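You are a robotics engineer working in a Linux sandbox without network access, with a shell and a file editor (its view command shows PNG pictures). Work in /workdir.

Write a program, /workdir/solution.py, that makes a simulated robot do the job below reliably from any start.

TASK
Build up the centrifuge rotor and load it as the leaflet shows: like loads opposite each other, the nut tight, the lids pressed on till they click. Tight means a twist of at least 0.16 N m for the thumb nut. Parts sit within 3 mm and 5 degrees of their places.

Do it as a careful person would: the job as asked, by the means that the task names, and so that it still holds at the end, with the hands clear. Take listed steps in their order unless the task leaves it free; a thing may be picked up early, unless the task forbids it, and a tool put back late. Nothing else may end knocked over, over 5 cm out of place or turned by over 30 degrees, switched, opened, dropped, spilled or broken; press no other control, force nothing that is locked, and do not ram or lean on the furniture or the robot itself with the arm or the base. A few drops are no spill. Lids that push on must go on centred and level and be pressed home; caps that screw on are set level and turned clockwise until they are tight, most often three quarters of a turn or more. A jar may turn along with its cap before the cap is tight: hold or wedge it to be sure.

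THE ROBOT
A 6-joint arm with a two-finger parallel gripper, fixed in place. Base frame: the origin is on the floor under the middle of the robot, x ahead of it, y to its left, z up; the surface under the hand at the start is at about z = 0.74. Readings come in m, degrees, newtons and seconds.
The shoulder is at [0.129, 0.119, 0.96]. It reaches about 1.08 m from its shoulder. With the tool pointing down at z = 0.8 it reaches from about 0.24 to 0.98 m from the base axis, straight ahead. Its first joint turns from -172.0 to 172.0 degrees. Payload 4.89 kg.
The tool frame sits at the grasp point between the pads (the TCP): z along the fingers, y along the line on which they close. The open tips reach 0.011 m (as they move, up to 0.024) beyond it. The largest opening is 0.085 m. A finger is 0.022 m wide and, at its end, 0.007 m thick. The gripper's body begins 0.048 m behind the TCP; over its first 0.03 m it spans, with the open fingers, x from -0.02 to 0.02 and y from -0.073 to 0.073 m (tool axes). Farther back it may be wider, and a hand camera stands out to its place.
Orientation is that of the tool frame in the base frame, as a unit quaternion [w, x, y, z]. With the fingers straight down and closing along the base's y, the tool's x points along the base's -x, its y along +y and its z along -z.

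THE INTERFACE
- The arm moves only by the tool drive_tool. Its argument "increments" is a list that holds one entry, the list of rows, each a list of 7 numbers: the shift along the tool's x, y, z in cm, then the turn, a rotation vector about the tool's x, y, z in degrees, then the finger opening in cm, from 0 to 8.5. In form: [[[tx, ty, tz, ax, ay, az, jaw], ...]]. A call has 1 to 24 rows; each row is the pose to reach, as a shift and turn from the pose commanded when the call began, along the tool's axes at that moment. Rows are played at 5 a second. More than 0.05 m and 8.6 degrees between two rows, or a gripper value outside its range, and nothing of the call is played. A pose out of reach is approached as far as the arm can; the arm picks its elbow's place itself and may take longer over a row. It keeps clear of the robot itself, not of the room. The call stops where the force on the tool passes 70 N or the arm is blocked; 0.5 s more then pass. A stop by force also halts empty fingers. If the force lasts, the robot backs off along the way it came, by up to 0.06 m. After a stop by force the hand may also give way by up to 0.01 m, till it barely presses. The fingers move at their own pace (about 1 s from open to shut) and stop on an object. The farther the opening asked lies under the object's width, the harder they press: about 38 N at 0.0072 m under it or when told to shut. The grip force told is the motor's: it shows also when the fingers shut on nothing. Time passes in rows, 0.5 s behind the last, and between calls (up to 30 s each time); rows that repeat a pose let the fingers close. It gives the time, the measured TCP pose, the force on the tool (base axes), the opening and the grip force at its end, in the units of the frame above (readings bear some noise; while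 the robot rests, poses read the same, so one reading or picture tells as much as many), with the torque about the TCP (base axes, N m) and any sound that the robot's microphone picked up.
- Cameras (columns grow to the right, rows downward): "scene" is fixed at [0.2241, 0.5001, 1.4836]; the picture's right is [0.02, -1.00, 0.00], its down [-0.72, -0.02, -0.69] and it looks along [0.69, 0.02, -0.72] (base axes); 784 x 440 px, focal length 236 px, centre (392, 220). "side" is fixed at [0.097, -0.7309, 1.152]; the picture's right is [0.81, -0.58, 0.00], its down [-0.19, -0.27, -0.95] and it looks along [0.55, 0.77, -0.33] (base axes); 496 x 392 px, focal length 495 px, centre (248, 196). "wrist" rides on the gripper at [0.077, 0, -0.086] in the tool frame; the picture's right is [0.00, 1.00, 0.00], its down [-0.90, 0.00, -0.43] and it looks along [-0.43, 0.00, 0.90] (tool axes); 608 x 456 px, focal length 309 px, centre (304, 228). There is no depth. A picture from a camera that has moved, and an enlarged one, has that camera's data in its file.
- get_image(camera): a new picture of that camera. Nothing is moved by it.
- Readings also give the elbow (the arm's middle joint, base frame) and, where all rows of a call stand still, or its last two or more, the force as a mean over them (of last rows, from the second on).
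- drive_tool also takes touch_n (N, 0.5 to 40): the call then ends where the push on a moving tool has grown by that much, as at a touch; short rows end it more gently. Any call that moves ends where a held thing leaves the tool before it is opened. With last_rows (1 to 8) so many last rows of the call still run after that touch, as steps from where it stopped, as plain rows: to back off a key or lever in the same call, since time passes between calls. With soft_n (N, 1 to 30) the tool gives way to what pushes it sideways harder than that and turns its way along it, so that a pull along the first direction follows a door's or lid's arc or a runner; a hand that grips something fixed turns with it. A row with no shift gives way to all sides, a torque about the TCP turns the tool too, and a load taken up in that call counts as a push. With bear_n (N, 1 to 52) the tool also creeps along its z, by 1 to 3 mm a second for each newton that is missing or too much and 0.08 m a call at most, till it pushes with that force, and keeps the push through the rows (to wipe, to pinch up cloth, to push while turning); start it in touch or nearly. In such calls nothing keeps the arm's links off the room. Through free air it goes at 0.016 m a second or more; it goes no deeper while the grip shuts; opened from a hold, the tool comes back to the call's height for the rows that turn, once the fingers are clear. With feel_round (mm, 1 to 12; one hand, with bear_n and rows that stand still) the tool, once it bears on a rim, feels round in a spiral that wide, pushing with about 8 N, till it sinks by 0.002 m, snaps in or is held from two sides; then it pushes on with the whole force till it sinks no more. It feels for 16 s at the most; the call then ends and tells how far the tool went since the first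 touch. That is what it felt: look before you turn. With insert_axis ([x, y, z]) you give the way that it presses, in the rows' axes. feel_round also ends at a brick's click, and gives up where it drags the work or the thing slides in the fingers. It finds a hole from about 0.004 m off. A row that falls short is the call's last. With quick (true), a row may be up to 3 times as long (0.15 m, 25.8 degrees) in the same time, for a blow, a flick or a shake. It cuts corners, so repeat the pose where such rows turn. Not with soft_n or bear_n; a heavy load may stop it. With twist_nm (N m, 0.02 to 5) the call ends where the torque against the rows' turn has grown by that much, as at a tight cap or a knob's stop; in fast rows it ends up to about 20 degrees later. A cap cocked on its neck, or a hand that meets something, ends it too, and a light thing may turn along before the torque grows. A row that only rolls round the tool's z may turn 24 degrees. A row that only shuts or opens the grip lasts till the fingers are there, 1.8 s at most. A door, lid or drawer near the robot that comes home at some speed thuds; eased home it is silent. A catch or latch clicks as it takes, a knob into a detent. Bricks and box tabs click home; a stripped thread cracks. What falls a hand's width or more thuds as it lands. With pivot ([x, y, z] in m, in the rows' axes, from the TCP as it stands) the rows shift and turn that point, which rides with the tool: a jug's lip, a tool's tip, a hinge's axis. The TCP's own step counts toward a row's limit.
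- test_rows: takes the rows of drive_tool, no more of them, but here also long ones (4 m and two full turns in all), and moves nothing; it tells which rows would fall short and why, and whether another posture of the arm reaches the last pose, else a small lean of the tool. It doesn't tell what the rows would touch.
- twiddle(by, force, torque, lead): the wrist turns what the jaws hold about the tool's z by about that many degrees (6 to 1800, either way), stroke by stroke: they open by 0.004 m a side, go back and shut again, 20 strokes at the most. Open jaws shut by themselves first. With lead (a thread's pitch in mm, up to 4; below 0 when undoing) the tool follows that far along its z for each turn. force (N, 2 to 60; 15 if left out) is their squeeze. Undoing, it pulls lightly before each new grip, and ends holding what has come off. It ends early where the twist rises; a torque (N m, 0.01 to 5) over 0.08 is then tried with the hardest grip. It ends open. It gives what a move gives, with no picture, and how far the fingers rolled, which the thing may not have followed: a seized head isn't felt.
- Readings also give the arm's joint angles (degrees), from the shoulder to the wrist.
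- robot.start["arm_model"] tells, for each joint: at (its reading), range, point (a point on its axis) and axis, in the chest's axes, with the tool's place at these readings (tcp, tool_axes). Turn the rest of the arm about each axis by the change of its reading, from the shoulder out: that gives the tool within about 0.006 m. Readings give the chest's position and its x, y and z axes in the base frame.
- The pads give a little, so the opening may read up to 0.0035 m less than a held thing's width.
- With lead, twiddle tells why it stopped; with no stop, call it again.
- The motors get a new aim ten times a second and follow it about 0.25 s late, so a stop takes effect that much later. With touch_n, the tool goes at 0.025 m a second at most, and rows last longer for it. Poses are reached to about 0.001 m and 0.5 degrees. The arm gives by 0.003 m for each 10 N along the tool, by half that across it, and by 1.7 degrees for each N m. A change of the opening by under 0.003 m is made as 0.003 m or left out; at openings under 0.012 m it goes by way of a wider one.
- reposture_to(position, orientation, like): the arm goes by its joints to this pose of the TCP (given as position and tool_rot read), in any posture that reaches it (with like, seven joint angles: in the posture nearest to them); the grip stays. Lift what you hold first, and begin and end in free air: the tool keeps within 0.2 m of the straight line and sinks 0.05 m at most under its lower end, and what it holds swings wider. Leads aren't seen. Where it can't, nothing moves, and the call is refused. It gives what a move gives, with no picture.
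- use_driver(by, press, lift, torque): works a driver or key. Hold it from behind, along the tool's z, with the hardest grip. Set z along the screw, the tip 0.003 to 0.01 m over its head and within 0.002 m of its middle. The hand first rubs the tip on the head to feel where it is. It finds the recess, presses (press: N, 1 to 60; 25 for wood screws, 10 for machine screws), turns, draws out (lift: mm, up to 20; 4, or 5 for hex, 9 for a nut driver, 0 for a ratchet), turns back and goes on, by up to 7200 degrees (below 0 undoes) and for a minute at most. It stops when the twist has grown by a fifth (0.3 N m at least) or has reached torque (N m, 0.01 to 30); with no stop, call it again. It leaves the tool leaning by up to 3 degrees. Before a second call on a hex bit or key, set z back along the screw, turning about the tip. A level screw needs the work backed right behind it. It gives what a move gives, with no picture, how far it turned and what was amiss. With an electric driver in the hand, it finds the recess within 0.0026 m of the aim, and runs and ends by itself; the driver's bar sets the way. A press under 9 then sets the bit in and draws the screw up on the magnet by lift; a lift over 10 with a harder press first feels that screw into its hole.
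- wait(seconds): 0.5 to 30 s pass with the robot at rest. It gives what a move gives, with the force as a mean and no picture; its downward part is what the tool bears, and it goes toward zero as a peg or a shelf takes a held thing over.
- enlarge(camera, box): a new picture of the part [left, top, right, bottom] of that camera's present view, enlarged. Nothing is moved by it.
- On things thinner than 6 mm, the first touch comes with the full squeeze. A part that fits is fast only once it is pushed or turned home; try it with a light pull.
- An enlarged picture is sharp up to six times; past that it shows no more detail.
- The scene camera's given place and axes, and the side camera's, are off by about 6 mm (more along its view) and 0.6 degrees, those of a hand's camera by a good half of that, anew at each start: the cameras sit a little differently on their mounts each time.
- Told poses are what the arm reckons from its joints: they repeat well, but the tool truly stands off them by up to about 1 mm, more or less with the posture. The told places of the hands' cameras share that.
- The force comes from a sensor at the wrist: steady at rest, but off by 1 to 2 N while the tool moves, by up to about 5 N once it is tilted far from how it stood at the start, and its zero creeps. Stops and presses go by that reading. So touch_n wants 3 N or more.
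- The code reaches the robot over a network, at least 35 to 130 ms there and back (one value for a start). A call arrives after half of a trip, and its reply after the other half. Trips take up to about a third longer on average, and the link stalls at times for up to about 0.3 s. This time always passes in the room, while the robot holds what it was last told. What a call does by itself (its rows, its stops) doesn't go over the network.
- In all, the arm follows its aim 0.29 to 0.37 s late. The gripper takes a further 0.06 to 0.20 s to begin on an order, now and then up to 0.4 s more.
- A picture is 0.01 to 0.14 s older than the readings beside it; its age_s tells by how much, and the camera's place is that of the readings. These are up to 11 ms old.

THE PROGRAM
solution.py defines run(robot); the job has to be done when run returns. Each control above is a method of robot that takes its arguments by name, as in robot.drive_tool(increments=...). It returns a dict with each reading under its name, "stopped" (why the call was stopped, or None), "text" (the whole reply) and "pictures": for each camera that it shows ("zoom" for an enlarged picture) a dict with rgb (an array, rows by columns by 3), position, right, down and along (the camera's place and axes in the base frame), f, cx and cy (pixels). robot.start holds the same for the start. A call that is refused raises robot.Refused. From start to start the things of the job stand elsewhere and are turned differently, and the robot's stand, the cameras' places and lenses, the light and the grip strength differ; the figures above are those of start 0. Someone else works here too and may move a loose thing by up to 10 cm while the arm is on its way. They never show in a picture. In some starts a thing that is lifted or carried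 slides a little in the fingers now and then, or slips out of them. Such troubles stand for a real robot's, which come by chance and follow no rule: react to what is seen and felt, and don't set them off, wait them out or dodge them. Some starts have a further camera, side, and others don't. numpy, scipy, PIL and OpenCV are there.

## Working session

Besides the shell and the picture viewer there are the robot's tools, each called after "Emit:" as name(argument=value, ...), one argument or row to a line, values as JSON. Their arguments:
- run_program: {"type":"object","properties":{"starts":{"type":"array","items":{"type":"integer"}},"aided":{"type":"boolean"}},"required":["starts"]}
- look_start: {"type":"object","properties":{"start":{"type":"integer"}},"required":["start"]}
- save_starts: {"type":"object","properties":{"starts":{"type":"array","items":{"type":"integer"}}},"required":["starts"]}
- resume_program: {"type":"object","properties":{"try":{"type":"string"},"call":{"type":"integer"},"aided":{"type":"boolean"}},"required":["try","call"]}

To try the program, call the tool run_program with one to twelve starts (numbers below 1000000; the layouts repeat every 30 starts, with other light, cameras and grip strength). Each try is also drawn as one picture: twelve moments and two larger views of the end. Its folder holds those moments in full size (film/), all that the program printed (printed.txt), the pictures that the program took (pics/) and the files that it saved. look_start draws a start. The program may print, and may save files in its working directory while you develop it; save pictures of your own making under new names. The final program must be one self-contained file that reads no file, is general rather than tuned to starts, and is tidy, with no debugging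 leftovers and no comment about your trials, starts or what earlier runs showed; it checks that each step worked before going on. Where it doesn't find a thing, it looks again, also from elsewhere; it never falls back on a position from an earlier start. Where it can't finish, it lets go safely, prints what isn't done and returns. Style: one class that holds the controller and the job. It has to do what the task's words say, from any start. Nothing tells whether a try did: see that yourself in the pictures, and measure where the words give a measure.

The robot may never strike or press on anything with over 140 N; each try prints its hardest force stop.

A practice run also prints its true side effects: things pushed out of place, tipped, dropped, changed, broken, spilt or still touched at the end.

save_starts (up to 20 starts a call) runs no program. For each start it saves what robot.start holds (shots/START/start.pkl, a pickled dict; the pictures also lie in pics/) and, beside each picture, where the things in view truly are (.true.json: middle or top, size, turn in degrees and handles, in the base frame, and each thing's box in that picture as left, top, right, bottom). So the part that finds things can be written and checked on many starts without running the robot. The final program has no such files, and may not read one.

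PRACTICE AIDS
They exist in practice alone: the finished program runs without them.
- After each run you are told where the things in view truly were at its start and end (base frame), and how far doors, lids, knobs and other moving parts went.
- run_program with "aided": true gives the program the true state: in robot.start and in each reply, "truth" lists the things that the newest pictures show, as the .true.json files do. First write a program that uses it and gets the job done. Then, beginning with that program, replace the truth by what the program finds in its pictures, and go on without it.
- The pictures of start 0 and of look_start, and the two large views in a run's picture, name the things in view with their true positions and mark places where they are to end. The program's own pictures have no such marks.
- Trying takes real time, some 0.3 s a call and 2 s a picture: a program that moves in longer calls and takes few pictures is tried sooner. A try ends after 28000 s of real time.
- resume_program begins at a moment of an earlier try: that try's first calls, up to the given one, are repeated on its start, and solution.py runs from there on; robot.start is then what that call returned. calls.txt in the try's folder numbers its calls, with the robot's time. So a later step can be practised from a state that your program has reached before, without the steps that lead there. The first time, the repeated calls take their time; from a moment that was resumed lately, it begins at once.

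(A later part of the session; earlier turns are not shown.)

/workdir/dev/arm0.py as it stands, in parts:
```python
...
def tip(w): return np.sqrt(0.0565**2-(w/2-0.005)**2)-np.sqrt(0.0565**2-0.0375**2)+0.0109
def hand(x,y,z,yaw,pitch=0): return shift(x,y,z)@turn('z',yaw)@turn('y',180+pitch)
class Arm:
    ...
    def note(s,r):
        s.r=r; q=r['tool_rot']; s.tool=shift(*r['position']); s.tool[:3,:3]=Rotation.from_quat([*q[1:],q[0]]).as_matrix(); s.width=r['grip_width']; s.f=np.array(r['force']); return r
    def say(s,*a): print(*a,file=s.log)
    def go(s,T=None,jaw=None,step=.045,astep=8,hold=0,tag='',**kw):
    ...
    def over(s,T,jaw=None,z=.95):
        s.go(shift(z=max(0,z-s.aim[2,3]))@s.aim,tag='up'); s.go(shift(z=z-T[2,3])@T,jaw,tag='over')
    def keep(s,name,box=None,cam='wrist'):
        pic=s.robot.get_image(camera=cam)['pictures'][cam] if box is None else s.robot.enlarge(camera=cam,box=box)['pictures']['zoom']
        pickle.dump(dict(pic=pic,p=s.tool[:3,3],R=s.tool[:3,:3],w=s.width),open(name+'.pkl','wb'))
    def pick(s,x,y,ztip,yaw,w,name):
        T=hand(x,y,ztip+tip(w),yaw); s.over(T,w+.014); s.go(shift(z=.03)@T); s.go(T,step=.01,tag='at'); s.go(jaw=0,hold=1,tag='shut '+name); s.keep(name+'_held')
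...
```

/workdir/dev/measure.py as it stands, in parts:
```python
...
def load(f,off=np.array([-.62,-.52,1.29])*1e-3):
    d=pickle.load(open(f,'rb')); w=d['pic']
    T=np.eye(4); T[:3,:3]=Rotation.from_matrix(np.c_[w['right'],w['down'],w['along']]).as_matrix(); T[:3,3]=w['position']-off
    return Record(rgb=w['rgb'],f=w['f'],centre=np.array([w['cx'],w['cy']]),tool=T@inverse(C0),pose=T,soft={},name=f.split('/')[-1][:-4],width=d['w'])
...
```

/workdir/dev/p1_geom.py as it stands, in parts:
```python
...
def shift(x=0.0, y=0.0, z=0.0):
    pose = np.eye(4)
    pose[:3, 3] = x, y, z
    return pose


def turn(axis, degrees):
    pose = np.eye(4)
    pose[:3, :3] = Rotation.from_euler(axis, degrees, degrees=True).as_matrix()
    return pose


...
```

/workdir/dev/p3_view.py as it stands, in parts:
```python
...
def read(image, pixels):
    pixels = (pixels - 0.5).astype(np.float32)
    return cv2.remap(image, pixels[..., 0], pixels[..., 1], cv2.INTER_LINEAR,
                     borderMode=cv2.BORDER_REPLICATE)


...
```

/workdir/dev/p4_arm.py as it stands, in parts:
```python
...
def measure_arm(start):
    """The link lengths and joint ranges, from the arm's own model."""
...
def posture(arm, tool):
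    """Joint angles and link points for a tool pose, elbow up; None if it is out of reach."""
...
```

```bash
cd /workdir; cat dev/measure.py dev/arm0.py dev/e6.py dev/pm.py dev/mont.py
```

```text
import pickle,glob,sys,json
exec(open('dev/p1_geom.py').read()); exec(open('dev/p3_view.py').read())
a=np.radians(25.5)
C0=np.eye(4); C0[:3,:3]=[[0,-np.cos(a),-np.sin(a)],[1,0,0],[0,-np.sin(a),np.cos(a)]]; C0[:3,3]=[.0768,0,-.0862]
def load(f,off=np.array([-.62,-.52,1.29])*1e-3):
    d=pickle.load(open(f,'rb')); w=d['pic']
    T=np.eye(4); T[:3,:3]=Rotation.from_matrix(np.c_[w['right'],w['down'],w['along']]).as_matrix(); T[:3,3]=w['position']-off
    return Record(rgb=w['rgb'],f=w['f'],centre=np.array([w['cx'],w['cy']]),tool=T@inverse(C0),pose=T,soft={},name=f.split('/')[-1][:-4],width=d['w'])
def S(edges,solid=()): return Record(edges=np.vstack(edges),solid=list(solid))
def stand(d):
    return S([loft([ring(0,d.P,d.P,2,2),ring(d.pt-1,d.P,d.P,2,2),ring(d.pt,d.P-1,d.P-1,1,2)],spacing=5),
      loft([ring(d.pt,d.fl),ring(d.fz,d.cr),ring(d.cz,d.cr)],skip=[1]),
      loft([ring(d.cz,d.sh,d.sh,1.6,3),ring(d.s1,d.sh,d.sh,1.6,3),ring(d.s2,d.st,d.st,.1,3)],spacing=1),
      loft([ring(d.s2,d.u),ring(d.u1,d.u),ring(d.u2,d.ut)],skip=[0],spacing=1)],
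      [block(94,94,(0,d.pt))]+[block(15,7.5,(d.pt,d.cz),turn('z',a)) for a in (0,45,90,135)]+[block(6.5,6.5,(d.cz,d.s1)),block(3,3,(d.s2,d.u1))])
def rotor(d):
    h=[(d.L-d.c,0),(d.L,d.c),(d.L,d.H),(d.n+d.w+d.l,d.H),(d.n+d.w,d.H-d.lz),(d.n+d.w,d.nz),(d.n-d.w,d.nz),(d.n-d.w,d.H-d.lz),(d.n-d.w-d.l,d.H)]
    o=np.array(h+[(-x,z) for x,z in h[::-1]])
    arm=loft([np.c_[o,np.full(len(o),y)] for y in (d.y0,d.y1)],turn('x',90))
    sol=[block(59,(-d.y1,-d.y0),(0,d.H)),block(75,(-d.y1,-d.y0),(0,d.nz)),block((73,d.L),(-d.y1,-d.y0),(6,d.H)),block((-d.L,-73),(-d.y1,-d.y0),(6,d.H))]
    return S([moved(arm,turn('z',a)) for a in (0,90,180,270)]+[loft([ring(12,d.hb,d.hb,d.hr),ring(d.hz-1,d.hb,d.hb,d.hr),ring(d.hz,d.hb-1,d.hb-1,d.hr-1),ring(d.hz,d.ho,d.ho,.2),ring(d.hz-2,d.ho,d.ho,.2)],skip=[0,4])],
      sum([placed(sol,turn('z',a)) for a in (0,90,180,270)],[])+[block(31,31,(0,12)),block(15.5,11,(0,d.hz-1)),block(11,15.5,(0,d.hz-1))])
def bucket(d):
    r=lambda z,i: ring(z,d.x-i,d.y-i,max(d.r-i,.3))
    pin=loft([ring(d.x,d.pr)[::2],ring(d.pl-.7,d.pr)[::2],ring(d.pl,d.pr-.7)[::2]],shift(z=d.pz*MM)@turn('y',90),1,skip=[1])
    return S([loft([r(0,d.bc),r(d.bz,0),r(d.H-d.oz,0),r(d.H,d.o),r(d.H,d.i),r(d.H-d.iz,d.w),r(d.H-d.iz-1,d.w)],skip=[6]),pin,moved(pin,turn('z',180))],
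      [block(d.x-1,d.y-1,(1,d.H-3))])
def adapter(d,holes):
    r=lambda z,i: ring(z,d.x-i,d.y-i,d.r,1)
    return S([loft([r(0,d.bc),r(d.bz,0),r(d.H,0)])]+[loft([ring(d.H,d.h+3),ring(d.H,d.h),ring(d.H-d.hz,d.hi),ring(d.H-3,d.hi)],shift(x*MM),skip=[0,3]) for x in holes],[block(d.x-1,d.y-1,(1,d.H-2))])
def lid(d):
    return S([loft([ring(0,d.x,d.y,d.r),ring(d.b,d.x,d.y,d.r),ring(d.b2,d.bx,d.by,d.br),ring(d.H-d.tc,d.bx,d.by,d.br),ring(d.H,d.bx-d.tc,d.by-d.tc,d.br-d.tc)])],[block(d.x-1.5,d.y-1.5,(.5,d.b))])
def nut(d): return S([loft([ring(0,d.r),ring(d.H,d.r),ring(d.H,d.h),ring(d.H-2,d.h)],skip=[3])],[block(9,9,(0,d.H-1))])
def vial(d): return S([loft([ring(0,d.r-d.bc),ring(d.bz,d.r),ring(d.cz,d.r)],skip=[2]),loft([ring(d.cz,d.c),ring(d.H-1,d.c),ring(d.H,d.c-1)])],[block(d.c*.9,d.c*.4,(d.cz,d.H-1),turn('z',a)) for a in (0,45,90,135)])
at=lambda x,y,yaw,z=.74: shift(x,y,z)@turn('z',yaw)
items=dict(
 stand=(stand,dict(P=95,pt=9,fl=22,fz=15,cr=17,cz=46,sh=7,s1=77,s2=81,st=5,u=4,u1=93,u2=95,ut=3),at(.588,.177,29)),
 rotor=(rotor,dict(L=81,c=6,H=22,n=66,w=3.7,l=3,lz=3,nz=11.5,y0=29.7,y1=36.3,hb=16,hr=9,hz=36,ho=7.3),at(.604,.607,41)),
 bucket=(bucket,dict(x=29,y=20,r=5,H=66,bc=1.5,bz=2,oz=1,o=.9,i=1.9,iz=1,w=2.9,pr=3.4,pl=37,pz=50),at(.564,.382,-93)),
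 yellow=(lambda d:adapter(d,[0]),dict(x=25.5,y=16.5,r=1.5,H=73,bc=1,bz=1.5,h=13.8,hi=12.8,hz=1),at(.777,.236,-21)),
 blue=(lambda d:adapter(d,[-d.s,d.s]),dict(x=25.5,y=16.5,r=1.5,H=73,bc=1,bz=1.5,h=9.5,hi=8.5,hz=1,s=12.5),at(.452,-.057,128)),
 nut=(nut,dict(r=14,H=16,h=4),None),
 bottle=(vial,dict(r=12,bc=1,bz=1,cz=85,c=13.5,H=100),at(.469,-.32,0)),
 lid=(lid,dict(x=32,y=23,r=8,b=8,b2=10.3,bx=29.8,by=20.6,br=5.5,H=57,tc=1.5),None))
V={k:[load(f) for f in sorted(glob.glob(f'runs/004_start0/{k}?.pkl'))] for k in items}
he=as_six(inverse(C0)@shift(.00166,-.002,-.0033)@C0@nudge([0,0,0,.0025,-.0031,0]))
for vs in V.values():
    for v in vs: v.pose=v.tool@C0@nudge(he)
P={k:v[2] for k,v in items.items()}; Dm={k:dict(v[1]) for k,v in items.items()}
p=on_level(V['nut'][0],[608-337,456-121],.756); P['nut']=at(p[0],p[1],0)
a,b=on_level(V['lid'][0],[[608-117,456-301],[608-401,456-366]],.782); m=(a+b)/2
P['lid']=at(m[0],m[1],heading(a-b),.7625)@turn('x',90)@turn('x',0); 
if P['lid'][0,2]<0: P['lid']=at(m[0],m[1],heading(b-a),.7625)@turn('x',90)
P['lid']=P['lid']@turn('x',3)
def solve(reach,free_dims,free_he):
    global he
    names=list(items); idx={}; n=6
    for k in names: idx[k]=n; n+=6+len(Dm[k])
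    H=np.zeros((n,n)); g=np.zeros(n); stats={}
    for k in names:
        f=items[k][0]; sh=f(Record(**Dm[k])); dE=[]
        for q in Dm[k]:
            e=f(Record(**{**Dm[k],q:Dm[k][q]+1e-3})).edges if free_dims else sh.edges
            dE.append((e[:,:3]-sh.edges[:,:3])*1e6 if e.shape==sh.edges.shape else 0*sh.edges[:,:3])
        rs=[]
        for v in V[k]:
            v.pose=v.tool@C0@nudge(he)
            i=showing(v,sh,P[k]); E=moved(sh.edges[i],P[k]); px,ac,off,w,sc=match_edges(v,E,reach)
            r=off*sc; w=w/(1+(r/(reach*.5))**2)**2/(1e-3)**2; v.fit=(px,ac,off,w*1e-6)
            L=carry(inverse(v.pose),E[:,:3]); G=np.c_[ac,-(ac*L[:,:2]).sum(1)/L[:,2]]
            Jc=-np.c_[G,np.cross(L,G)]; Go=G@v.pose[:3,:3].T@P[k][:3,:3]
            J=np.zeros((len(i),n)); J[:,:6]=Jc; J[:,idx[k]:idx[k]+6]=np.c_[Go,np.cross(sh.edges[i,:3],Go)]
            for j,e in enumerate(dE): J[:,idx[k]+6+j]=(Go*e[i]).sum(1)
            H+=J.T@(J*w[:,None]); g+=J.T@(w*r); rs.append(np.median(abs(r))*1e3)
        stats[k]=np.round(rs,2)
        pri=np.r_[1e4,1e4,1e4 if k=='lid' else 1e13,[1e2 if k=='lid' else 1e10]*2,1e2,[3e6]*len(Dm[k])]
        H[idx[k]:idx[k]+len(pri),idx[k]:idx[k]+len(pri)]+=np.diag(pri)
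    H[:6,:6]+=np.eye(6)*(1e4 if free_he else 1e15)
    x=np.linalg.solve(H,g); he=as_six(nudge(he)@nudge(x[:6]))
    for k in names:
        P[k]=P[k]@nudge(x[idx[k]:idx[k]+6])
        for j,q in enumerate(Dm[k]): Dm[k][q]+=x[idx[k]+6+j]*1e3
    return stats
if __name__=='__main__':
    for reach,fd,fh in [(3e-3,0,0)]*4+[(1.5e-3,0,1)]*3+[(1e-3,1,1)]*5+[(.5e-3,1,1)]*6:
        st=solve(reach,fd,fh)
    print(he*1e3, (C0@nudge(he))[:3,3]*1e3)
    ims=[]
    for k in items:
        print(k,st[k],(P[k][:3,3]*1e3).round(2),Rotation.from_matrix(P[k][:3,:3]).as_euler('xyz',degrees=True).round(2),{q:round(float(x),2) for q,x in Dm[k].items()})
        for v in V[k]:
            im=(255*(v.rgb/255)**.8).astype(np.uint8).copy(); px,ac,off,w=v.fit
            for p_,w_ in zip(px,w): cv2.circle(im,tuple(((p_-.5)*16).astype(int)),14,(0,255,0) if w_>.3 else (255,0,0),-1,cv2.LINE_AA,4)
            if v.name in sys.argv[1:]: ims.append(im[::-1,::-1])
    cv2.imwrite('tmp/m.png',np.vstack([np.hstack(ims[i:i+3]) for i in range(0,len(ims),3)])[...,::-1])
    pickle.dump((he,P,Dm),open('tmp/meas.pkl','wb'))
import pickle
def tip(w): return np.sqrt(0.0565**2-(w/2-0.005)**2)-np.sqrt(0.0565**2-0.0375**2)+0.0109
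def hand(x,y,z,yaw,pitch=0): return shift(x,y,z)@turn('z',yaw)@turn('y',180+pitch)
class Arm:
    def __init__(s,robot):
        s.robot=robot; s.note(robot.start); s.aim=s.tool.copy(); s.jaw=min(.085,s.width); s.log=open('log.txt','w',buffering=1)
    def note(s,r):
        s.r=r; q=r['tool_rot']; s.tool=shift(*r['position']); s.tool[:3,:3]=Rotation.from_quat([*q[1:],q[0]]).as_matrix(); s.width=r['grip_width']; s.f=np.array(r['force']); return r
    def say(s,*a): print(*a,file=s.log)
    def go(s,T=None,jaw=None,step=.045,astep=8,hold=0,tag='',**kw):
        T=s.aim if T is None else T
        if jaw is not None: s.jaw=jaw
        while True:
            d=as_six(inverse(s.aim)@T); n=max(1,int(np.ceil(max(np.linalg.norm(d[:3])/step,np.degrees(np.linalg.norm(d[3:]))/astep)))); m=min(n,24-hold)
            rows=[[*(100*d[:3]*(i+1)/n),*np.degrees(d[3:]*(i+1)/n),100*s.jaw] for i in range(m)]
            if m==n: rows+=[rows[-1]]*hold
            r=s.note(s.robot.drive_tool(increments=[[[float(x) for x in row] for row in rows]],**kw))
            s.aim=s.aim@nudge(d*m/n)
            if r['stopped'] or 'bear_n' in kw: s.aim=s.tool.copy(); break
            if m==n: break
        extra={k:v for k,v in r.items() if k not in ('stopped','text','clock','position','tool_rot','force','wrist_torque','grip_width','grip_force','joint angles','elbow',"joints allow a turn about the tool's z of",'chest position','chest axes','truth','pictures')}
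        s.say(tag,'t',r['clock'],'z',round(s.tool[2,3],4),'err',((s.tool[:3,3]-T[:3,3])*1e3).round(1),np.degrees(as_six(inverse(T)@s.tool)[3:]).round(2),'f',s.f,r['wrist_torque'],'w',s.width,r['grip_force'],(r['stopped'] or '')[:40],{k:v for k,v in extra.items() if 'stopped' not in k})
        return r
    def over(s,T,jaw=None,z=.95):
        s.go(shift(z=max(0,z-s.aim[2,3]))@s.aim,tag='up'); s.go(shift(z=z-T[2,3])@T,jaw,tag='over')
    def keep(s,name,box=None,cam='wrist'):
        pic=s.robot.get_image(camera=cam)['pictures'][cam] if box is None else s.robot.enlarge(camera=cam,box=box)['pictures']['zoom']
        pickle.dump(dict(pic=pic,p=s.tool[:3,3],R=s.tool[:3,:3],w=s.width),open(name+'.pkl','wb'))
    def pick(s,x,y,ztip,yaw,w,name):
        T=hand(x,y,ztip+tip(w),yaw); s.over(T,w+.014); s.go(shift(z=.03)@T); s.go(T,step=.01,tag='at'); s.go(jaw=0,hold=1,tag='shut '+name); s.keep(name+'_held')
    def put(s,x,y,ztip,yaw,w,name,depth,open_by=.008,touch=8):
        T=hand(x,y,ztip+tip(w),yaw); s.over(T,z=max(.95,T[2,3]+depth+.03)); s.go(shift(z=depth+.008)@T,tag='hover'); s.keep(name+'_hover')
        s.go(shift(z=.004)@T,step=.004,touch_n=touch,tag='insert')
        s.go(shift(z=-.004)@T,step=.001,touch_n=5,tag='seat')
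        s.go(jaw=w+open_by,hold=1,tag='open'); s.go(shift(z=.05)@s.aim,step=.02); s.keep(name+'_done')
def run(robot):
    a=Arm(robot)
    S=shift(.58804,.17694,.74)@turn('z',28.69)
    A=(S@shift(-.066))[:3,3]
    L=shift(.4182,-.19936,.76328)@turn('z',77.19)@turn('x',92.54)
    G=shift(z=.033)@turn('z',90)@turn('y',225)@shift(z=.012-tip(.06))
    T=L@G; a.over(T@shift(z=-.06),.075); a.go(T@shift(z=-.06)); a.go(T,step=.01,touch_n=6); a.go(jaw=0,hold=1)
    a.go(shift(z=.2)@a.aim)
    U=shift(.58,.42,.74)@turn('z',120)
    a.go(shift(z=.2)@U@G); a.go(shift(z=.02)@U@G); a.go(shift(z=-.004)@U@G,step=.002,touch_n=4,tag='lid down')
    a.go(jaw=.075,hold=1); a.go(a.aim@shift(z=-.06)); a.keep('lid_set')
    a.pick(.58,.42,.74+.030,120-180,.042,'lid')
    T=hand(A[0],A[1],.74+.078+.030+tip(.042),28.69-90); a.over(T,z=.98); a.go(shift(z=.055)@T); a.keep('lid_hover')
    a.go(shift(z=.002)@T,step=.004,touch_n=6,tag='lid insert')
    for k in range(14):
        a.go(shift(z=-.0015)@a.aim,hold=1,tag='press %d'%k)
        if a.f[2]>38: break
    a.keep('lid_pressed'); a.keep('side2',[130,150,260,250],'side')
    a.go(shift(z=.012)@a.aim,step=.003,tag='back');a.go(shift(z=.003)@a.aim,step=.003,tag='pull')
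    a.go(shift(z=-.003)@a.aim,step=.003,tag='back')
    a.go(jaw=.055,hold=1); a.go(shift(z=.06)@a.aim); a.keep('lid_done'); a.keep('side3',[130,150,260,250],'side')
    T=hand(.45,-.3,.95,0); a.over(T)
    for T in [hand(.3,-.1,.8,0,-45),hand(1.1,0,.8,0),hand(.6,0,.9,170)]:
        d=as_six(inverse(a.aim)@T); r=robot.test_rows(increments=[[[*map(float,d[:3]*100),*map(float,np.degrees(d[3:])),5.0]]]); a.say(r)
import sys,pickle,numpy as np,cv2
def pm(files,out,cols,scale=1.0,gamma=1.0,flip=False):
    ims=[]
    for f in files:
        im=pickle.load(open(f,'rb'))['pic']['rgb']
        im=(255*(im/255.)**gamma).astype(np.uint8)
        if flip: im=im[::-1,::-1]
        im=cv2.resize(im,(int(608*scale),int(456*scale)),interpolation=cv2.INTER_AREA if scale<1 else cv2.INTER_CUBIC)
        cv2.putText(im,f.split('/')[-1][:-4],(4,14),0,.5,(255,0,255),1)
        ims.append(im)
    while len(ims)%cols: ims.append(ims[0]*0)
    cv2.imwrite(out,np.vstack([np.hstack(ims[i:i+cols]) for i in range(0,len(ims),cols)])[...,::-1])
if __name__=='__main__':
    pm(sys.argv[4:],'tmp/m.png',int(sys.argv[1]),float(sys.argv[2]),float(sys.argv[3]))
import sys
from PIL import Image, ImageDraw
def mont(files, out, cols=2, scale=1.0):
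    ims=[Image.open(f).convert('RGB') for f in files]
    ims=[i.resize((int(i.width*scale),int(i.height*scale)),Image.LANCZOS) for i in ims]
    w=max(i.width for i in ims); h=max(i.height for i in ims)
    W=Image.new('RGB',(w*cols,h*((len(ims)+cols-1)//cols)))
    for k,i in enumerate(ims):
        ImageDraw.Draw(i).text((3,3),files[k].split('/')[-1],fill=(255,0,255))
        W.paste(i,((k%cols)*w,(k//cols)*h))
    W.save(out)
if __name__=='__main__':
    mont(sys.argv[3:], 'tmp/m.png', int(sys.argv[1]), float(sys.argv[2]))
```

View /workdir/start0/pics/000_wrist.png

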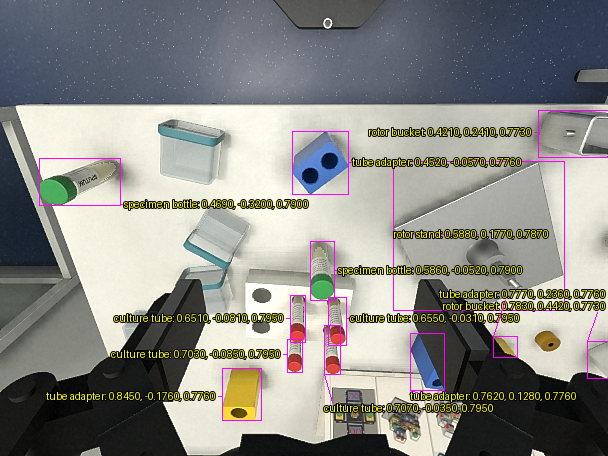

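View /workdir/start0/pics/000_side.png

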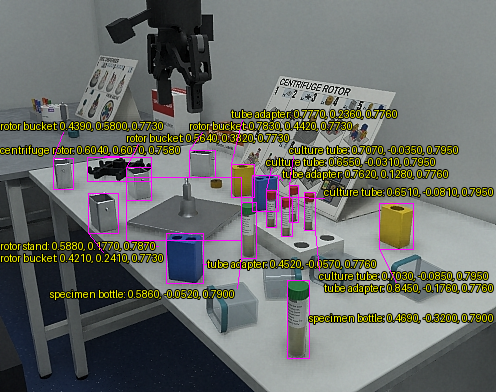

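```bash
cd /workdir; ls runs runs/009_start0 runs/009_start0/*; cat runs/009_start0/log.txt | cut -c1-260 | tail -50; cat shots/0/pics/*wrist*.true.json | head -60
```

```text
runs/009_start0/calls.txt
runs/009_start0/film.png
runs/009_start0/lid_done.pkl
runs/009_start0/lid_held.pkl
runs/009_start0/lid_hover.pkl
runs/009_start0/lid_pressed.pkl
runs/009_start0/lid_set.pkl
runs/009_start0/log.txt
runs/009_start0/printed.txt
runs/009_start0/side2.pkl
runs/009_start0/side3.pkl
runs/009_start0/solution.py

runs:
003_start0
004_start0
005_start0
006_start0
007_start0
008_start0
009_start0

runs/009_start0:
calls.txt
film
film.png
lid_done.pkl
lid_held.pkl
lid_hover.pkl
lid_pressed.pkl
lid_set.pkl
log.txt
pics
printed.txt
side2.pkl
side3.pkl
solution.py

runs/009_start0/film:
00_197s.png
01_208s.png
02_232s.png
03_248s.png
04_264s.png
05_279s.png
06_310s.png
07_326s.png
08_345s.png
09_364s.png
10_405s.png
11_417s.png

runs/009_start0/pics:
164_wrist.json
164_wrist.png
171_wrist.json
171_wrist.png
175_wrist.json
175_wrist.png
188_wrist.json
188_wrist.png
190_zoom.json
190_zoom.png
196_wrist.json
196_wrist.png
197_zoom.json
197_zoom.png
up t 350.6 z 0.9503 err [ 0.3 -0.1  0.3] [0. 0. 0.] f [-0.6 -0.3 -0.4] [0.04, -0.09, 0.0] w 0.0269 0.1  {}
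over t 354.7 z 0.9498 err [ 0.8 -0.2 -0.2] [ 0.24 -0.19  0.01] f [0.6 1.1 0.6] [-0.23, 0.01, 0.16] w 0.0752 0.0  {}
 t 356.2 z 0.8067 err [-0.3  0.6 -0.6] [ 0.14 -0.35 -0.18] f [0.9 0.6 0.7] [-0.18, 0.01, 0.12] w 0.0752 0.1  {}
 t 359.4 z 0.7669 err [0.1 0.1 0.1] [ 0.19 -0.2  -0.09] f [0.7 0.6 0.5] [-0.19, 0.03, 0.12] w 0.0752 0.1  {}
 t 361.1 z 0.767 err [0.2 0.2 0.2] [ 0.19 -0.2  -0.09] f [0.8 0.8 0.8] [-0.2, -0.02, 0.15] w 0.0595 37.5  {'mean force': [0.84, 0.67, 0.87]}
 t 363.7 z 0.9666 err [ 0.3 -1.3 -0.2] [ 0.19 -0.2  -0.09] f [0.6 1.1 0.4] [-0.23, -0.02, 0.14] w 0.0595 36.9  {}
 t 367.2 z 0.9769 err [-11.1 -66.   -1.3] [ 0.65 -8.99  4.37] f [-1.4  0.8 -0.8] [-0.04, -0.22, -0.15] w 0.0595 37.4  {'out of reach, approached as far as the arm can': 'row 14 (row 14: joint 6 at its end (1 is at the shoulder); short by 0.023 m and 3.0 degree
 t 369.0 z 0.8 err [-39.8 -71.3   1.8] [ 0.93 -8.97  3.97] f [-0.8  1.  -0.6] [-0.06, -0.12, -0.12] w 0.0595 37.5  {}
lid down t 371.8 z 0.7842 err [-42.9 -71.3  10. ] [ 0.83 -9.    3.93] f [-1.1  0.1  0.2] [-0.02, -0.18, -0.09] w 0.0595 37.6 stopped in row 11: the force on the tool {}
 t 373.4 z 0.7842 err [0. 0. 0.] [0. 0. 0.] f [-1.4  0.6 -0.6] [0.0, -0.2, -0.12] w 0.0752 0.0  {'mean force': [-1.12, 0.48, -0.47]}
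 t 375.4 z 0.8321 err [-0.8  2.1 -0.6] [0. 0. 0.] f [-0.9  0.5 -1. ] [0.02, -0.19, -0.11] w 0.0752 0.1  {}
up t 376.8 z 0.9505 err [-0.4  2.1  0.5] [0. 0. 0.] f [-1.2  0.5 -0.9] [0.01, -0.21, -0.12] w 0.0756 0.0  {}
over t 380.1 z 0.95 err [-0.2  2.2  0. ] [ 0.1  -0.06 -0.1 ] f [-0.6 -0.5  0. ] [0.08, -0.1, 0.01] w 0.0563 0.1  {}
 t 381.4 z 0.8224 err [ 0.2  2.2 -0.4] [ 0.1  -0.06  0.  ] f [-0.5 -0.3  0. ] [0.05, -0.09, 0.02] w 0.0563 0.1  {}
at t 382.6 z 0.7928 err [-0.1  2.1 -0. ] [ 0.1  -0.06  0.  ] f [-0.8 -0.4  0.3] [0.06, -0.11, 0.02] w 0.0563 0.0  {}
shut lid t 384.6 z 0.7929 err [-0.1  2.1  0.1] [-0.06 -0.1   0.  ] f [-0.8  0.1 -0.1] [-0.02, -0.13, 0.02] w 0.0 26.2  {'mean force': [-0.7, -0.17, 0.08]}
up t 386.3 z 0.9796 err [-0.6  1.9 -0.4] [-0.06 -0.1   0.  ] f [-0.3 -0.1 -0.4] [0.03, -0.03, 0.0] w 0.0 26.2  {}
over t 388.4 z 0.9796 err [-1.1  2.  -0.4] [-0.39  0.23  0.18] f [-0.6  0.   0.1] [0.0, -0.09, 0.0] w 0.0 26.0  {}
 t 389.5 z 0.9255 err [-0.2  2.4 -0.3] [-0.1   0.06  0.18] f [-0.6  0.2  0.1] [-0.03, -0.11, 0.02] w 0.0 26.1  {}
lid insert t 392.7 z 0.8862 err [-0.6  2.5 13.4] [-0.1   0.06  0.18] f [-0.4 -0.3  0.9] [0.07, -0.05, 0.02] w 0.0 26.2 stopped in row 13: the force on the tool {}
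press 0 t 393.8 z 0.8861 err [ 0.  -0.5  1.4] [-0.04  0.16  0.  ] f [-1.4  1.2  5.1] [0.11, 0.0, 0.03] w 0.0 27.9  {}
press 1 t 394.9 z 0.886 err [ 0.2 -0.3  2.8] [-0.04  0.16  0.  ] f [-1.6  0.7  6.7] [0.07, -0.03, 0.02] w 0.0 27.8  {}
press 2 t 396.0 z 0.8859 err [ 0.5 -0.1  4.2] [-0.1   0.06 -0.  ] f [-1.7  0.4  9.8] [0.09, 0.03, 0.02] w 0.0 27.9  {}
press 3 t 397.1 z 0.8857 err [0.3 0.  5.5] [-0.26  0.02 -0.  ] f [-1.6  0.2 14.3] [0.07, 0.01, 0.02] w 0.0 27.1  {}
press 4 t 398.1 z 0.8857 err [ 0.3 -0.5  7. ] [-0.3   0.18 -0.06] f [-2.   1.6 17.1] [0.15, 0.04, 0.03] w 0.0 27.9  {}
press 5 t 399.2 z 0.8856 err [ 0.7 -0.2  8.4] [-0.26  0.02 -0.  ] f [-2.   0.6 21.3] [0.12, 0.09, 0.03] w 0.0 28.0  {}
press 6 t 400.3 z 0.8856 err [ 1.1 -0.   9.9] [-0.26  0.02 -0.  ] f [-2.5  0.2 23.8] [0.14, 0.1, 0.02] w 0.0 28.1  {}
press 7 t 401.5 z 0.8856 err [ 1.4  0.1 11.4] [-0.35  0.08 -0.06] f [-3.6  0.4 26.5] [0.12, 0.08, 0.03] w 0.0 28.1  {}
press 8 t 402.6 z 0.8855 err [ 1.2 -0.3 12.8] [-0.45  0.14 -0.06] f [-3.1  1.5 31.1] [0.23, 0.13, 0.01] w 0.0 28.0  {}
press 9 t 403.7 z 0.8855 err [ 1.6 -0.  14.3] [-0.45  0.14 -0.06] f [-4.5  0.5 33.8] [0.17, 0.16, 0.04] w 0.0 28.3  {}
press 10 t 404.8 z 0.8854 err [ 1.6  0.1 15.7] [-0.51  0.04 -0.06] f [-4.2  0.3 38.2] [0.21, 0.19, 0.03] w 0.0 28.0  {}
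back t 406.4 z 0.8858 err [ 0.9 -0.3  4.1] [-0.16 -0.04 -0.  ] f [-0.9 -0.1 10.1] [0.05, -0.06, 0.03] w 0.0 27.5  {}
pull t 407.5 z 0.8859 err [-0.  -0.4  1.2] [-0.16 -0.04 -0.  ] f [0.3 0.  3.2] [0.01, -0.02, 0.02] w 0.0 26.1  {}
back t 408.6 z 0.8856 err [ 0.3 -0.5  3.9] [-0.16 -0.04 -0.  ] f [-0.2  0.1  9.2] [0.05, -0.04, 0.02] w 0.0 28.1  {}
 t 411.3 z 0.8861 err [ 0.2 -0.5  4.4] [-0.2   0.12 -0.  ] f [-0.3  0.  -0.4] [0.01, -0.05, 0.01] w 0.0553 0.1  {'mean force': [-0.34, -0.16, -0.02]}
 t 412.4 z 0.9415 err [-0.2 -0.4 -0.2] [-0.31 -0.08 -0.  ] f [-0.7 -0.7 -0.5] [0.1, -0.11, 0.01] w 0.0553 0.1  {}
up t 413.5 z 0.9497 err [ 0.1 -0.5 -0.3] [-0.31 -0.08 -0.  ] f [-0.9 -0.2 -0.3] [0.03, -0.14, -0.01] w 0.0553 0.1  {}
over t 416.4 z 0.9506 err [-0.8 -1.   0.6] [ 0.11 -0.34 -0.23] f [-0.6 -0.3  0.2] [0.03, -0.08, 0.01] w 0.0553 0.0  {}
{'stopped': None, 'text': "would fall short: row 1 (row 1: the arm would meet the robot's body; short by 0.111 m and 17.0 degrees; no clear posture reaches the last pose from here; it does with the tool turned by [0.0, 30.0, 0.0] degrees about the base axes)",
{'stopped': None, 'text': 'would fall short: row 1 (row 1: joint 3 at its end (1 is at the shoulder); short by 0.136 m and 0.0 degrees; no clear posture reaches the last pose from here)', 'would fall short': 'row 1 (row 1: joint 3 at its end (1 is at the shoul
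{'stopped': None, 'text': 'would fall short: row 1 (row 1: joint 6 at its end (1 is at the shoulder); short by 0.017 m and 11.0 degrees; another posture of the arm reaches the last pose)', 'would fall short': 'row 1 (row 1: joint 6 at its end (1 is at the shou
{"time_s": 0.0, "things": [{"name": "rotor stand", "centre": [0.588, 0.177, 0.787], "size": [0.19, 0.19, 0.095], "yaw": 29.0, "tilt": 0, "foot_top_z": [0.74, 0.835], "box": [393, 161, 564, 310]}, {"name": "centrifuge rotor", "centre": [0.604, 0.607, 0.758], "size": [0.162, 0.162, 0.036], "yaw": 131.0, "tilt": 0, "foot_top_z": [0.74, 0.776]}, {"name": "rotor bucket", "centre": [0.421, 0.241, 0.773], "size": [0.074, 0.04, 0.066], "yaw": -91.0, "tilt": 0, "foot_top_z": [0.74, 0.806], "box": [538, 110, 608, 157]}, {"name": "tube adapter", "centre": [0.762, 0.128, 0.776], "size": [0.051, 0.033, 0.073], "yaw": -11.0, "tilt": 0, "foot_top_z": [0.74, 0.813], "box": [410, 333, 444, 390]}, {"name": "culture tube", "centre": [0.655, -0.031, 0.795], "size": [0.018, 0.018, 0.101], "yaw": -95.0, "tilt": 0, "foot_top_z": [0.745, 0.846], "box": [328, 297, 346, 345]}, {"name": "culture tube", "centre": [0.651, -0.081, 0.795], "size": [0.018, 0.018, 0.101], "yaw": -95.0, "tilt": 0, "foot_top_z": [0.745, 0.846], "box": [290, 295, 305, 342]}, {"name": "rotor bucket", "centre": [0.564, 0.382, 0.773], "size": [0.074, 0.04, 0.066], "yaw": -93.0, "tilt": 0, "foot_top_z": [0.74, 0.806]}, {"name": "tube adapter", "centre": [0.452, -0.057, 0.776], "size": [0.051, 0.033, 0.073], "yaw": 128.0, "tilt": 0, "foot_top_z": [0.74, 0.813], "box": [292, 131, 348, 194]}, {"name": "culture tube", "centre": [0.707, -0.035, 0.795], "size": [0.018, 0.018, 0.101], "yaw": -95.0, "tilt": 0, "foot_top_z": [0.745, 0.846], "box": [324, 325, 340, 374]}, {"name":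 "culture tube", "centre": [0.703, -0.085, 0.795], "size": [0.018, 0.018, 0.101], "yaw": -95.0, "tilt": 0, "foot_top_z": [0.745, 0.846], "box": [287, 339, 302, 372]}, {"name": "rotor bucket", "centre": [0.783, 0.442, 0.773], "size": [0.074, 0.04, 0.066], "yaw": -52.0, "tilt": 0, "foot_top_z": [0.74, 0.806], "box": [587, 341, 608, 378]}, {"name": "tube adapter", "centre": [0.777, 0.236, 0.776], "size": [0.051, 0.033, 0.073], "yaw": -21.0, "tilt": 0, "foot_top_z": [0.74, 0.813], "box": [493, 336, 517, 357]}, {"name": "specimen bottle", "centre": [0.469, -0.32, 0.79], "size": [0.027, 0.027, 0.1], "yaw": -103.0, "tilt": 0, "foot_top_z": [0.74, 0.84], "box": [39, 158, 120, 205]}, {"name": "rotor bucket", "centre": [0.439, 0.58, 0.773], "size": [0.074, 0.04, 0.066], "yaw": -103.0, "tilt": 0, "foot_top_z": [0.74, 0.806]}, {"name": "tube adapter", "centre": [0.845, -0.176, 0.776], "size": [0.051, 0.033, 0.073], "yaw": 89.0, "tilt": 0, "foot_top_z": [0.74, 0.813], "box": [222, 368, 261, 420]}, {"name": "specimen bottle", "centre": [0.586, -0.052, 0.79], "size": [0.027, 0.027, 0.1], "yaw": -108.0, "tilt": 0, "foot_top_z": [0.74, 0.84], "box": [310, 241, 334, 300]}]}
```

```bash
cd /workdir; cat > tmp/t.py <<'E'
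import pickle
exec(open('dev/p1_geom.py').read()); exec(open('dev/p4_arm.py').read()); exec(open('dev/arm0.py').read())
st=pickle.load(open('shots/0/start.pkl','rb')); arm=measure_arm(st); print(arm)
L=shift(.4182,-.19936,.76328)@turn('z',77.19)@turn('x',92.54)
G=shift(z=.033)@turn('z',90)@turn('y',225)@shift(z=.012-tip(.06))
p=posture(arm,L@G); print(p.angles.round(), (L@G)[:3,:3].round(2))
for yaw in range(0,360,30):
    U=shift(.58,.42,.74)@turn('z',yaw); p=posture(arm,U@G); print(yaw,None if p is None else (p.angles.round(),p.links[:,2].round(2)),(U@G)[:3,2].round(2))
for yaw in (28.69-90,28.69+90): print(posture(arm,hand(.53,.145,.88,yaw)).angles)
E
python tmp/t.py
```

```text
namespace(foot=array([0.06, 0.  , 0.96]), side=np.float64(0.13397797999999997), upper=np.float64(0.42496148313984405), fore=np.float64(0.391992630224961), wrist=np.float64(0.10005800423731236), hand=np.float64(0.2420300296805732), limits=array([[-170.,  170.],
       [ -95.,  112.],
       [   2.,  164.],
       [ -66.,  273.],
       [-170.,  170.],
       [-175.,  175.]]))
[-36.  39.  98.  92. 107. 164.] [[ 0.66 -0.22 -0.72]
 [-0.15 -0.98  0.16]
 [-0.74  0.   -0.68]]
0 (array([ 39.,  56.,  63.,  87., 123., -41.]), array([1.2 , 1.  , 1.  , 0.95])) [-0.   -0.71 -0.71]
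30 (array([ 42.,  49.,  84., 121., 134., -73.]), array([1.24, 0.97, 0.97, 0.95])) [ 0.35 -0.61 -0.71]
60 (array([  42.,   47.,  101.,  165.,  132., -115.]), array([1.25, 0.92, 0.92, 0.95])) [ 0.61 -0.35 -0.71]
90 (array([  36.,   46.,  113.,  198.,  115., -152.]), array([1.25, 0.89, 0.89, 0.95])) [ 0.71 -0.   -0.71]
120 None [ 0.61  0.35 -0.71]
150 (array([ 16.,  44., 119., 199.,  61., 146.]), array([1.27, 0.89, 0.89, 0.95])) [ 0.35  0.61 -0.71]
180 (array([ 12.,  41., 111., 164.,  46., 106.]), array([1.28, 0.93, 0.93, 0.95])) [ 0.    0.71 -0.71]
210 (array([ 12.,  43.,  94., 121.,  48.,  65.]), array([1.27, 0.98, 0.98, 0.95])) [-0.35  0.61 -0.71]
240 (array([16., 51., 73., 89., 59., 36.]), array([1.23, 1.01, 1.01, 0.95])) [-0.61  0.35 -0.71]
270 (array([22., 60., 53., 70., 75., 16.]), array([1.17, 1.02, 1.02, 0.95])) [-0.71  0.   -0.71]
300 (array([28., 66., 42., 62., 91., -1.]), array([1.14, 1.02, 1.02, 0.95])) [-0.61 -0.35 -0.71]
330 (array([ 34.,  64.,  46.,  68., 108., -19.]), array([1.15, 1.02, 1.02, 0.95])) [-0.35 -0.61 -0.71]
[  1.33894489  10.35160246 120.42495149 130.77655395  90.
  62.64894489]
[   1.33894489   10.35160246  120.42495149  130.77655395   90.
 -117.35105511]
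```

```bash
cd /workdir; cat > dev/e7.py <<'E'
def run(robot):
    a=Arm(robot); arm=None
    def jump(T,like):
        q=Rotation.from_matrix(T[:3,:3]).as_quat()
        r=a.note(robot.reposture_to(position=[float(x) for x in T[:3,3]],orientation=[float(x) for x in (q[3],*q[:3])],like=[*like[:2],0,*like[2:]])); a.aim=T.copy(); a.say('jump',r['clock'],r['text'][:300],(a.tool[:3,3]-T[:3,3])*1e3)
    S=shift(.58804,.17694,.74)@turn('z',28.69)
    A=(S@shift(-.066))[:3,3]
    L=shift(.4182,-.19936,.76328)@turn('z',77.19)@turn('x',92.54)
    G=shift(z=.033)@turn('z',90)@turn('y',225)@shift(z=.012-tip(.06))
    T=L@G; a.over(T@shift(z=-.06),.075); a.go(T@shift(z=-.06)); a.go(T,step=.01,touch_n=6); a.go(jaw=0,hold=1)
    a.go(shift(z=.22)@a.aim)
    U=shift(.58,.42,.74)@turn('z',30)
    jump(shift(z=.22)@U@G,[42,49,84,121,134,-73]); a.go(shift(z=.02)@U@G); a.go(shift(z=-.004)@U@G,step=.002,touch_n=4,tag='lid down')
    a.go(jaw=.075,hold=1); a.go(a.aim@shift(z=-.06)); a.keep('lid_set')
    a.pick(.58,.42,.74+.030,30,.042,'lid')
    T=hand(A[0],A[1],.74+.078+.030+tip(.042),28.69-90); a.over(T,z=.98); a.go(shift(z=.055)@T); a.keep('lid_hover')
    a.go(shift(z=-.02)@T,step=.004,touch_n=6,tag='lid insert')
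    for k in range(16):
        a.go(shift(z=-.0015)@a.aim,hold=1,tag='press %d'%k)
        if a.f[2]>38: break
    a.keep('lid_pressed'); a.keep('side2',[130,150,260,250],'side')
    a.go(shift(z=.012)@a.aim,step=.003,tag='back');a.go(shift(z=.003)@a.aim,step=.003,tag='pull')
    a.go(shift(z=-.003)@a.aim,step=.003,tag='back')
    a.go(jaw=.055,hold=1); a.go(shift(z=.06)@a.aim); a.keep('lid_done'); a.keep('side3',[130,150,260,250],'side')
E
cat dev/p1_geom.py dev/arm0.py dev/e7.py > solution.py
```

```text
(no output)
```

Emit:
resume_program(
  try="008_start0",
  call=128,
)

```text
start 0: the program ran to its end; ended at 416 s after 44 calls; force stops 0; side effects: none; picture: runs/010_start0/film.png
truly, at the start (base frame, m): rotor stand middle [0.588, 0.177, 0.787], turned 29.0 degrees; centrifuge rotor middle [0.604, 0.607, 0.758], turned 131.0 degrees; rotor bucket middle [0.421, 0.241, 0.773], turned -91.0 degrees; tube adapter middle [0.762, 0.128, 0.776], turned -11.0 degrees; culture tube middle [0.655, -0.031, 0.795], turned -95.0 degrees; culture tube middle [0.651, -0.081, 0.795], turned -95.0 degrees; rotor bucket middle [0.564, 0.382, 0.773], turned -93.0 degrees; tube adapter middle [0.452, -0.057, 0.776], turned 128.0 degrees; culture tube middle [0.707, -0.035, 0.795], turned -95.0 degrees; culture tube middle [0.703, -0.085, 0.795], turned -95.0 degrees; rotor bucket middle [0.783, 0.442, 0.773], turned -52.0 degrees; tube adapter middle [0.777, 0.236, 0.776], turned -21.0 degrees; specimen bottle middle [0.469, -0.32, 0.79], turned -103.0 degrees; rotor bucket middle [0.439, 0.58, 0.773], turned -103.0 degrees; tube adapter middle [0.845, -0.176, 0.776], turned 89.0 degrees; specimen bottle middle [0.586, -0.052, 0.79],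 turned -108.0 degrees
truly, at the end (base frame, m): rotor stand middle [0.588, 0.177, 0.787], turned 29.0 degrees; centrifuge rotor middle [0.588, 0.177, 0.804], turned 119.0 degrees; rotor bucket middle [0.62, 0.119, 0.785], turned 29.0 degrees; tube adapter middle [0.762, 0.128, 0.776], turned -11.0 degrees; culture tube middle [0.525, 0.155, 0.812], turned -156.0 degrees; culture tube middle [0.651, -0.081, 0.795], turned -95.0 degrees; rotor bucket middle [0.531, 0.145, 0.784], turned -61.0 degrees; tube adapter middle [0.531, 0.144, 0.792], turned 119.0 degrees; culture tube middle [0.707, -0.035, 0.795], turned -95.0 degrees; culture tube middle [0.703, -0.085, 0.795], turned -95.0 degrees; rotor bucket middle [0.783, 0.442, 0.773], turned -52.0 degrees; tube adapter middle [0.619, 0.119, 0.792], turned 29.0 degrees; specimen bottle middle [0.619, 0.118, 0.812], turned -74.0 degrees; rotor bucket middle [0.439, 0.58, 0.773], turned -103.0 degrees; tube adapter middle [0.845, -0.176, 0.776], turned 89.0 degrees; specimen bottle middle [0.586, -0.052, 0.79], turned -108.0 degrees
```

```bash
cd /workdir; cat runs/010_start0/log.txt | cut -c1-330; cd runs/010_start0; python ../../dev/pm.py 3 0.8 0.8 lid_set.pkl lid_held.pkl lid_hover.pkl lid_pressed.pkl lid_done.pkl side3.pkl 2>&1 | tail -1; cd ../..; python dev/pm.py 3 0.8 0.8 runs/010_start0/{lid_set,lid_held,lid_hover,lid_pressed,lid_done,side3}.pkl
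```

```text
up t 350.6 z 0.9501 err [ 0.4 -0.1  0.1] [0. 0. 0.] f [-0.9 -0.4 -0.5] [0.06, -0.14, 0.0] w 0.0269 0.1  {}
over t 354.7 z 0.9498 err [ 0.2 -0.3 -0.2] [ 0.13 -0.18  0.06] f [0.5 1.  0.6] [-0.22, 0.0, 0.15] w 0.0752 0.0  {}
 t 356.2 z 0.8064 err [ 0.   0.4 -0.9] [-0.02 -0.32  0.02] f [0.9 0.8 0.6] [-0.2, 0.01, 0.14] w 0.0752 0.1  {}
 t 359.4 z 0.7671 err [0.1 0.2 0.3] [-0.02 -0.32  0.02] f [0.8 0.7 0.5] [-0.19, 0.03, 0.12] w 0.0752 0.1  {}
 t 361.1 z 0.7672 err [0.3 0.2 0.4] [-0.02 -0.17  0.  ] f [0.9 0.7 1. ] [-0.19, -0.01, 0.13] w 0.0595 37.4  {'mean force': [0.92, 0.67, 0.87]}
 t 362.8 z 0.9864 err [ 0.7  0.6 -0.4] [-0.02 -0.17  0.  ] f [0.4 1.2 0.2] [-0.23, 0.0, 0.15] w 0.0595 36.8  {}
jump 368.3 clock: 368.3
position: [0.5781, 0.424, 0.9981]
tool_rot: [0.191, 0.801, -0.46, 0.333]
force: [4.6, -0.1, -2.6]
wrist_torque: [-0.11, 0.29, -0.33]
grip_width: 0.0595
grip_force: 37.4
joint angles: [42.2, 33.5, 0.0, 75.1, 96.8, 133.9, -73.2]
elbow: [0.2291, 0.1627, 1.3141]
chest position: [-0.0001, -0 [ 0.68339484 -0.47457112 -0.06678968]
 t 370.0 z 0.7982 err [ 0.3 -0.2  0. ] [0.24 0.1  0.01] f [ 4.3 -0.2 -2.3] [-0.07, 0.27, -0.3] w 0.0595 37.5  {}
lid down t 373.3 z 0.7786 err [ 0.6 -0.2  4.4] [ 0.03 -0.09 -0.04] f [ 4.6  0.  -1.9] [-0.1, 0.32, -0.32] w 0.0595 36.9 stopped in row 13: the force on the tool {}
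 t 374.8 z 0.7787 err [0.  0.  0.1] [0. 0. 0.] f [ 4.5  0.1 -2.4] [-0.12, 0.28, -0.32] w 0.0752 0.0  {'mean force': [4.35, 0.05, -2.09]}
 t 375.9 z 0.8209 err [-0.6  0.3 -0.2] [0. 0. 0.] f [ 4.6 -0.1 -2. ] [-0.08, 0.32, -0.35] w 0.0752 0.0  {}
up t 377.3 z 0.95 err [-0.7 -0.1  0. ] [ 0.13 -0.03 -0.05] f [ 4.6  0.1 -2.4] [-0.13, 0.3, -0.35] w 0.0752 0.1  {}
over t 380.6 z 0.9499 err [-0.8  0.1 -0.1] [ 0.08  0.14 -0.02] f [-1.1 -0.5  0.2] [0.07, -0.14, 0.0] w 0.0563 0.1  {}
 t 381.9 z 0.8222 err [-0.5  0.4 -0.6] [ 0.05  0.25 -0.13] f [-0.4 -0.3 -0.1] [0.04, -0.06, 0.03] w 0.0563 0.1  {}
at t 383.3 z 0.7923 err [-0.6  0.7 -0.5] [ 0.05  0.25 -0.13] f [-0.4 -0.3  0.4] [0.05, -0.07, 0.03] w 0.0563 0.0  {}
shut lid t 385.0 z 0.7926 err [-0.5  0.7 -0.2] [ 0.05  0.25 -0.13] f [-0.5 -0.8  0.8] [0.08, -0.09, 0.02] w 0.0416 37.9  {'mean force': [-0.47, -0.6, 0.55]}
up t 386.8 z 0.9802 err [-1.  -0.1  0.2] [ 0.05  0.25 -0.13] f [-0.7 -0.2 -0.1] [0.02, -0.1, -0.01] w 0.0416 37.5  {}
over t 389.9 z 0.9803 err [-1.1  0.5  0.3] [-0.02 -0.26  0.03] f [-0.6  0.1 -0.6] [-0.03, -0.09, 0.01] w 0.0416 37.3  {}
 t 391.0 z 0.9263 err [-0.7  0.9  0.5] [ 0.02 -0.41 -0.13] f [-0.6 -0.2 -0.3] [0.04, -0.09, 0.02] w 0.0416 38.0  {}
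lid insert t 395.2 z 0.8658 err [-0.4  0.8 15. ] [-0.02 -0.26 -0.13] f [-0.7 -0.3  1.2] [0.05, -0.11, 0.02] w 0.0416 38.0 stopped in row 18: the force on the tool {}
press 0 t 396.3 z 0.8655 err [-0.1 -0.6  1.2] [-0.04  0.16  0.  ] f [-0.9  1.2  4.8] [0.11, -0.04, 0.02] w 0.0416 37.7  {}
press 1 t 397.4 z 0.8653 err [ 0.1 -0.5  2.5] [-0.04  0.16  0.  ] f [-1.7  0.3  7.5] [0.16, 0.04, 0.02] w 0.0416 37.6  {}
press 2 t 398.4 z 0.8652 err [ 0.3 -0.4  3.9] [-0.04  0.16  0.  ] f [-1.8 -0.3 10.1] [0.12, 0.04, 0.02] w 0.0416 37.4  {}
press 3 t 399.6 z 0.8651 err [ 0.2 -0.3  5.3] [-0.1   0.06  0.  ] f [-1.4 -0.1 14.9] [0.12, 0.01, 0.02] w 0.0416 37.7  {}
press 4 t 400.6 z 0.8649 err [ 0.6 -0.3  6.6] [0. 0. 0.] f [-3.6 -0.1 17.8] [0.06, 0.06, 0.03] w 0.0416 37.7  {}
press 5 t 401.7 z 0.8639 err [ 0.3 -0.3  7.1] [-0.04  0.16  0.  ] f [-2.6 -0.4 18. ] [0.13, 0.11, 0.02] w 0.0416 37.4  {'heard': 'snap'}
press 6 t 402.8 z 0.8639 err [ 0.5 -0.4  8.6] [ 0.02  0.26 -0.  ] f [-2.7 -0.3 23. ] [0.12, 0.24, 0.02] w 0.0416 37.5  {}
press 7 t 404.1 z 0.8639 err [ 0.5 -0.4 10.1] [ 0.02  0.26 -0.  ] f [-2.8 -0.4 25. ] [0.15, 0.26, 0.03] w 0.0416 37.8  {}
press 8 t 405.2 z 0.8638 err [ 0.6 -0.4 11.5] [-0.04  0.16 -0.1 ] f [-4.  -0.6 30.3] [0.14, 0.26, 0.03] w 0.0416 37.7  {}
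press 9 t 406.3 z 0.8638 err [ 0.7 -0.4 13. ] [0. 0. 0.] f [-4.5 -0.6 32.5] [0.13, 0.28, 0.02] w 0.0416 37.9  {}
press 10 t 407.4 z 0.8637 err [ 0.8 -0.4 14.4] [-0.06 -0.1   0.  ] f [-5.9 -0.4 37.5] [0.06, 0.23, 0.02] w 0.0416 37.6  {}
press 11 t 408.4 z 0.8638 err [ 0.9 -0.3 16. ] [-0.17 -0.3   0.  ] f [-6.7 -0.2 39.7] [-0.02, 0.2, 0.02] w 0.0416 37.0  {}
back t 410.3 z 0.8639 err [ 0.9 -0.4  4.1] [-0.17 -0.3   0.  ] f [-0.4 -0.1 10.3] [0.0, -0.14, 0.04] w 0.0416 37.8  {}
pull t 411.4 z 0.864 err [ 0.7 -0.6  1.2] [-0.22 -0.14  0.  ] f [ 1.1 -0.2  2.9] [0.04, -0.17, 0.02] w 0.0416 37.7  {}
back t 412.5 z 0.8639 err [ 0.6 -0.6  4.1] [-0.31 -0.08  0.  ] f [-0.4  0.   9.7] [0.05, -0.11, 0.02] w 0.0416 38.2  {}
 t 414.8 z 0.8641 err [ 0.6 -0.7  4.3] [-0.31 -0.08  0.  ] f [-0.4  0.   0. ] [0.0, -0.06, 0.02] w 0.0553 0.0  {'mean force': [-0.44, -0.26, 0.03]}
 t 415.9 z 0.9196 err [-0.1 -0.8 -0.2] [ 0.16  0.04 -0.  ] f [-0.5 -0.4 -0.5] [0.06, -0.08, 0.0] w 0.0553 0.1  {}
```

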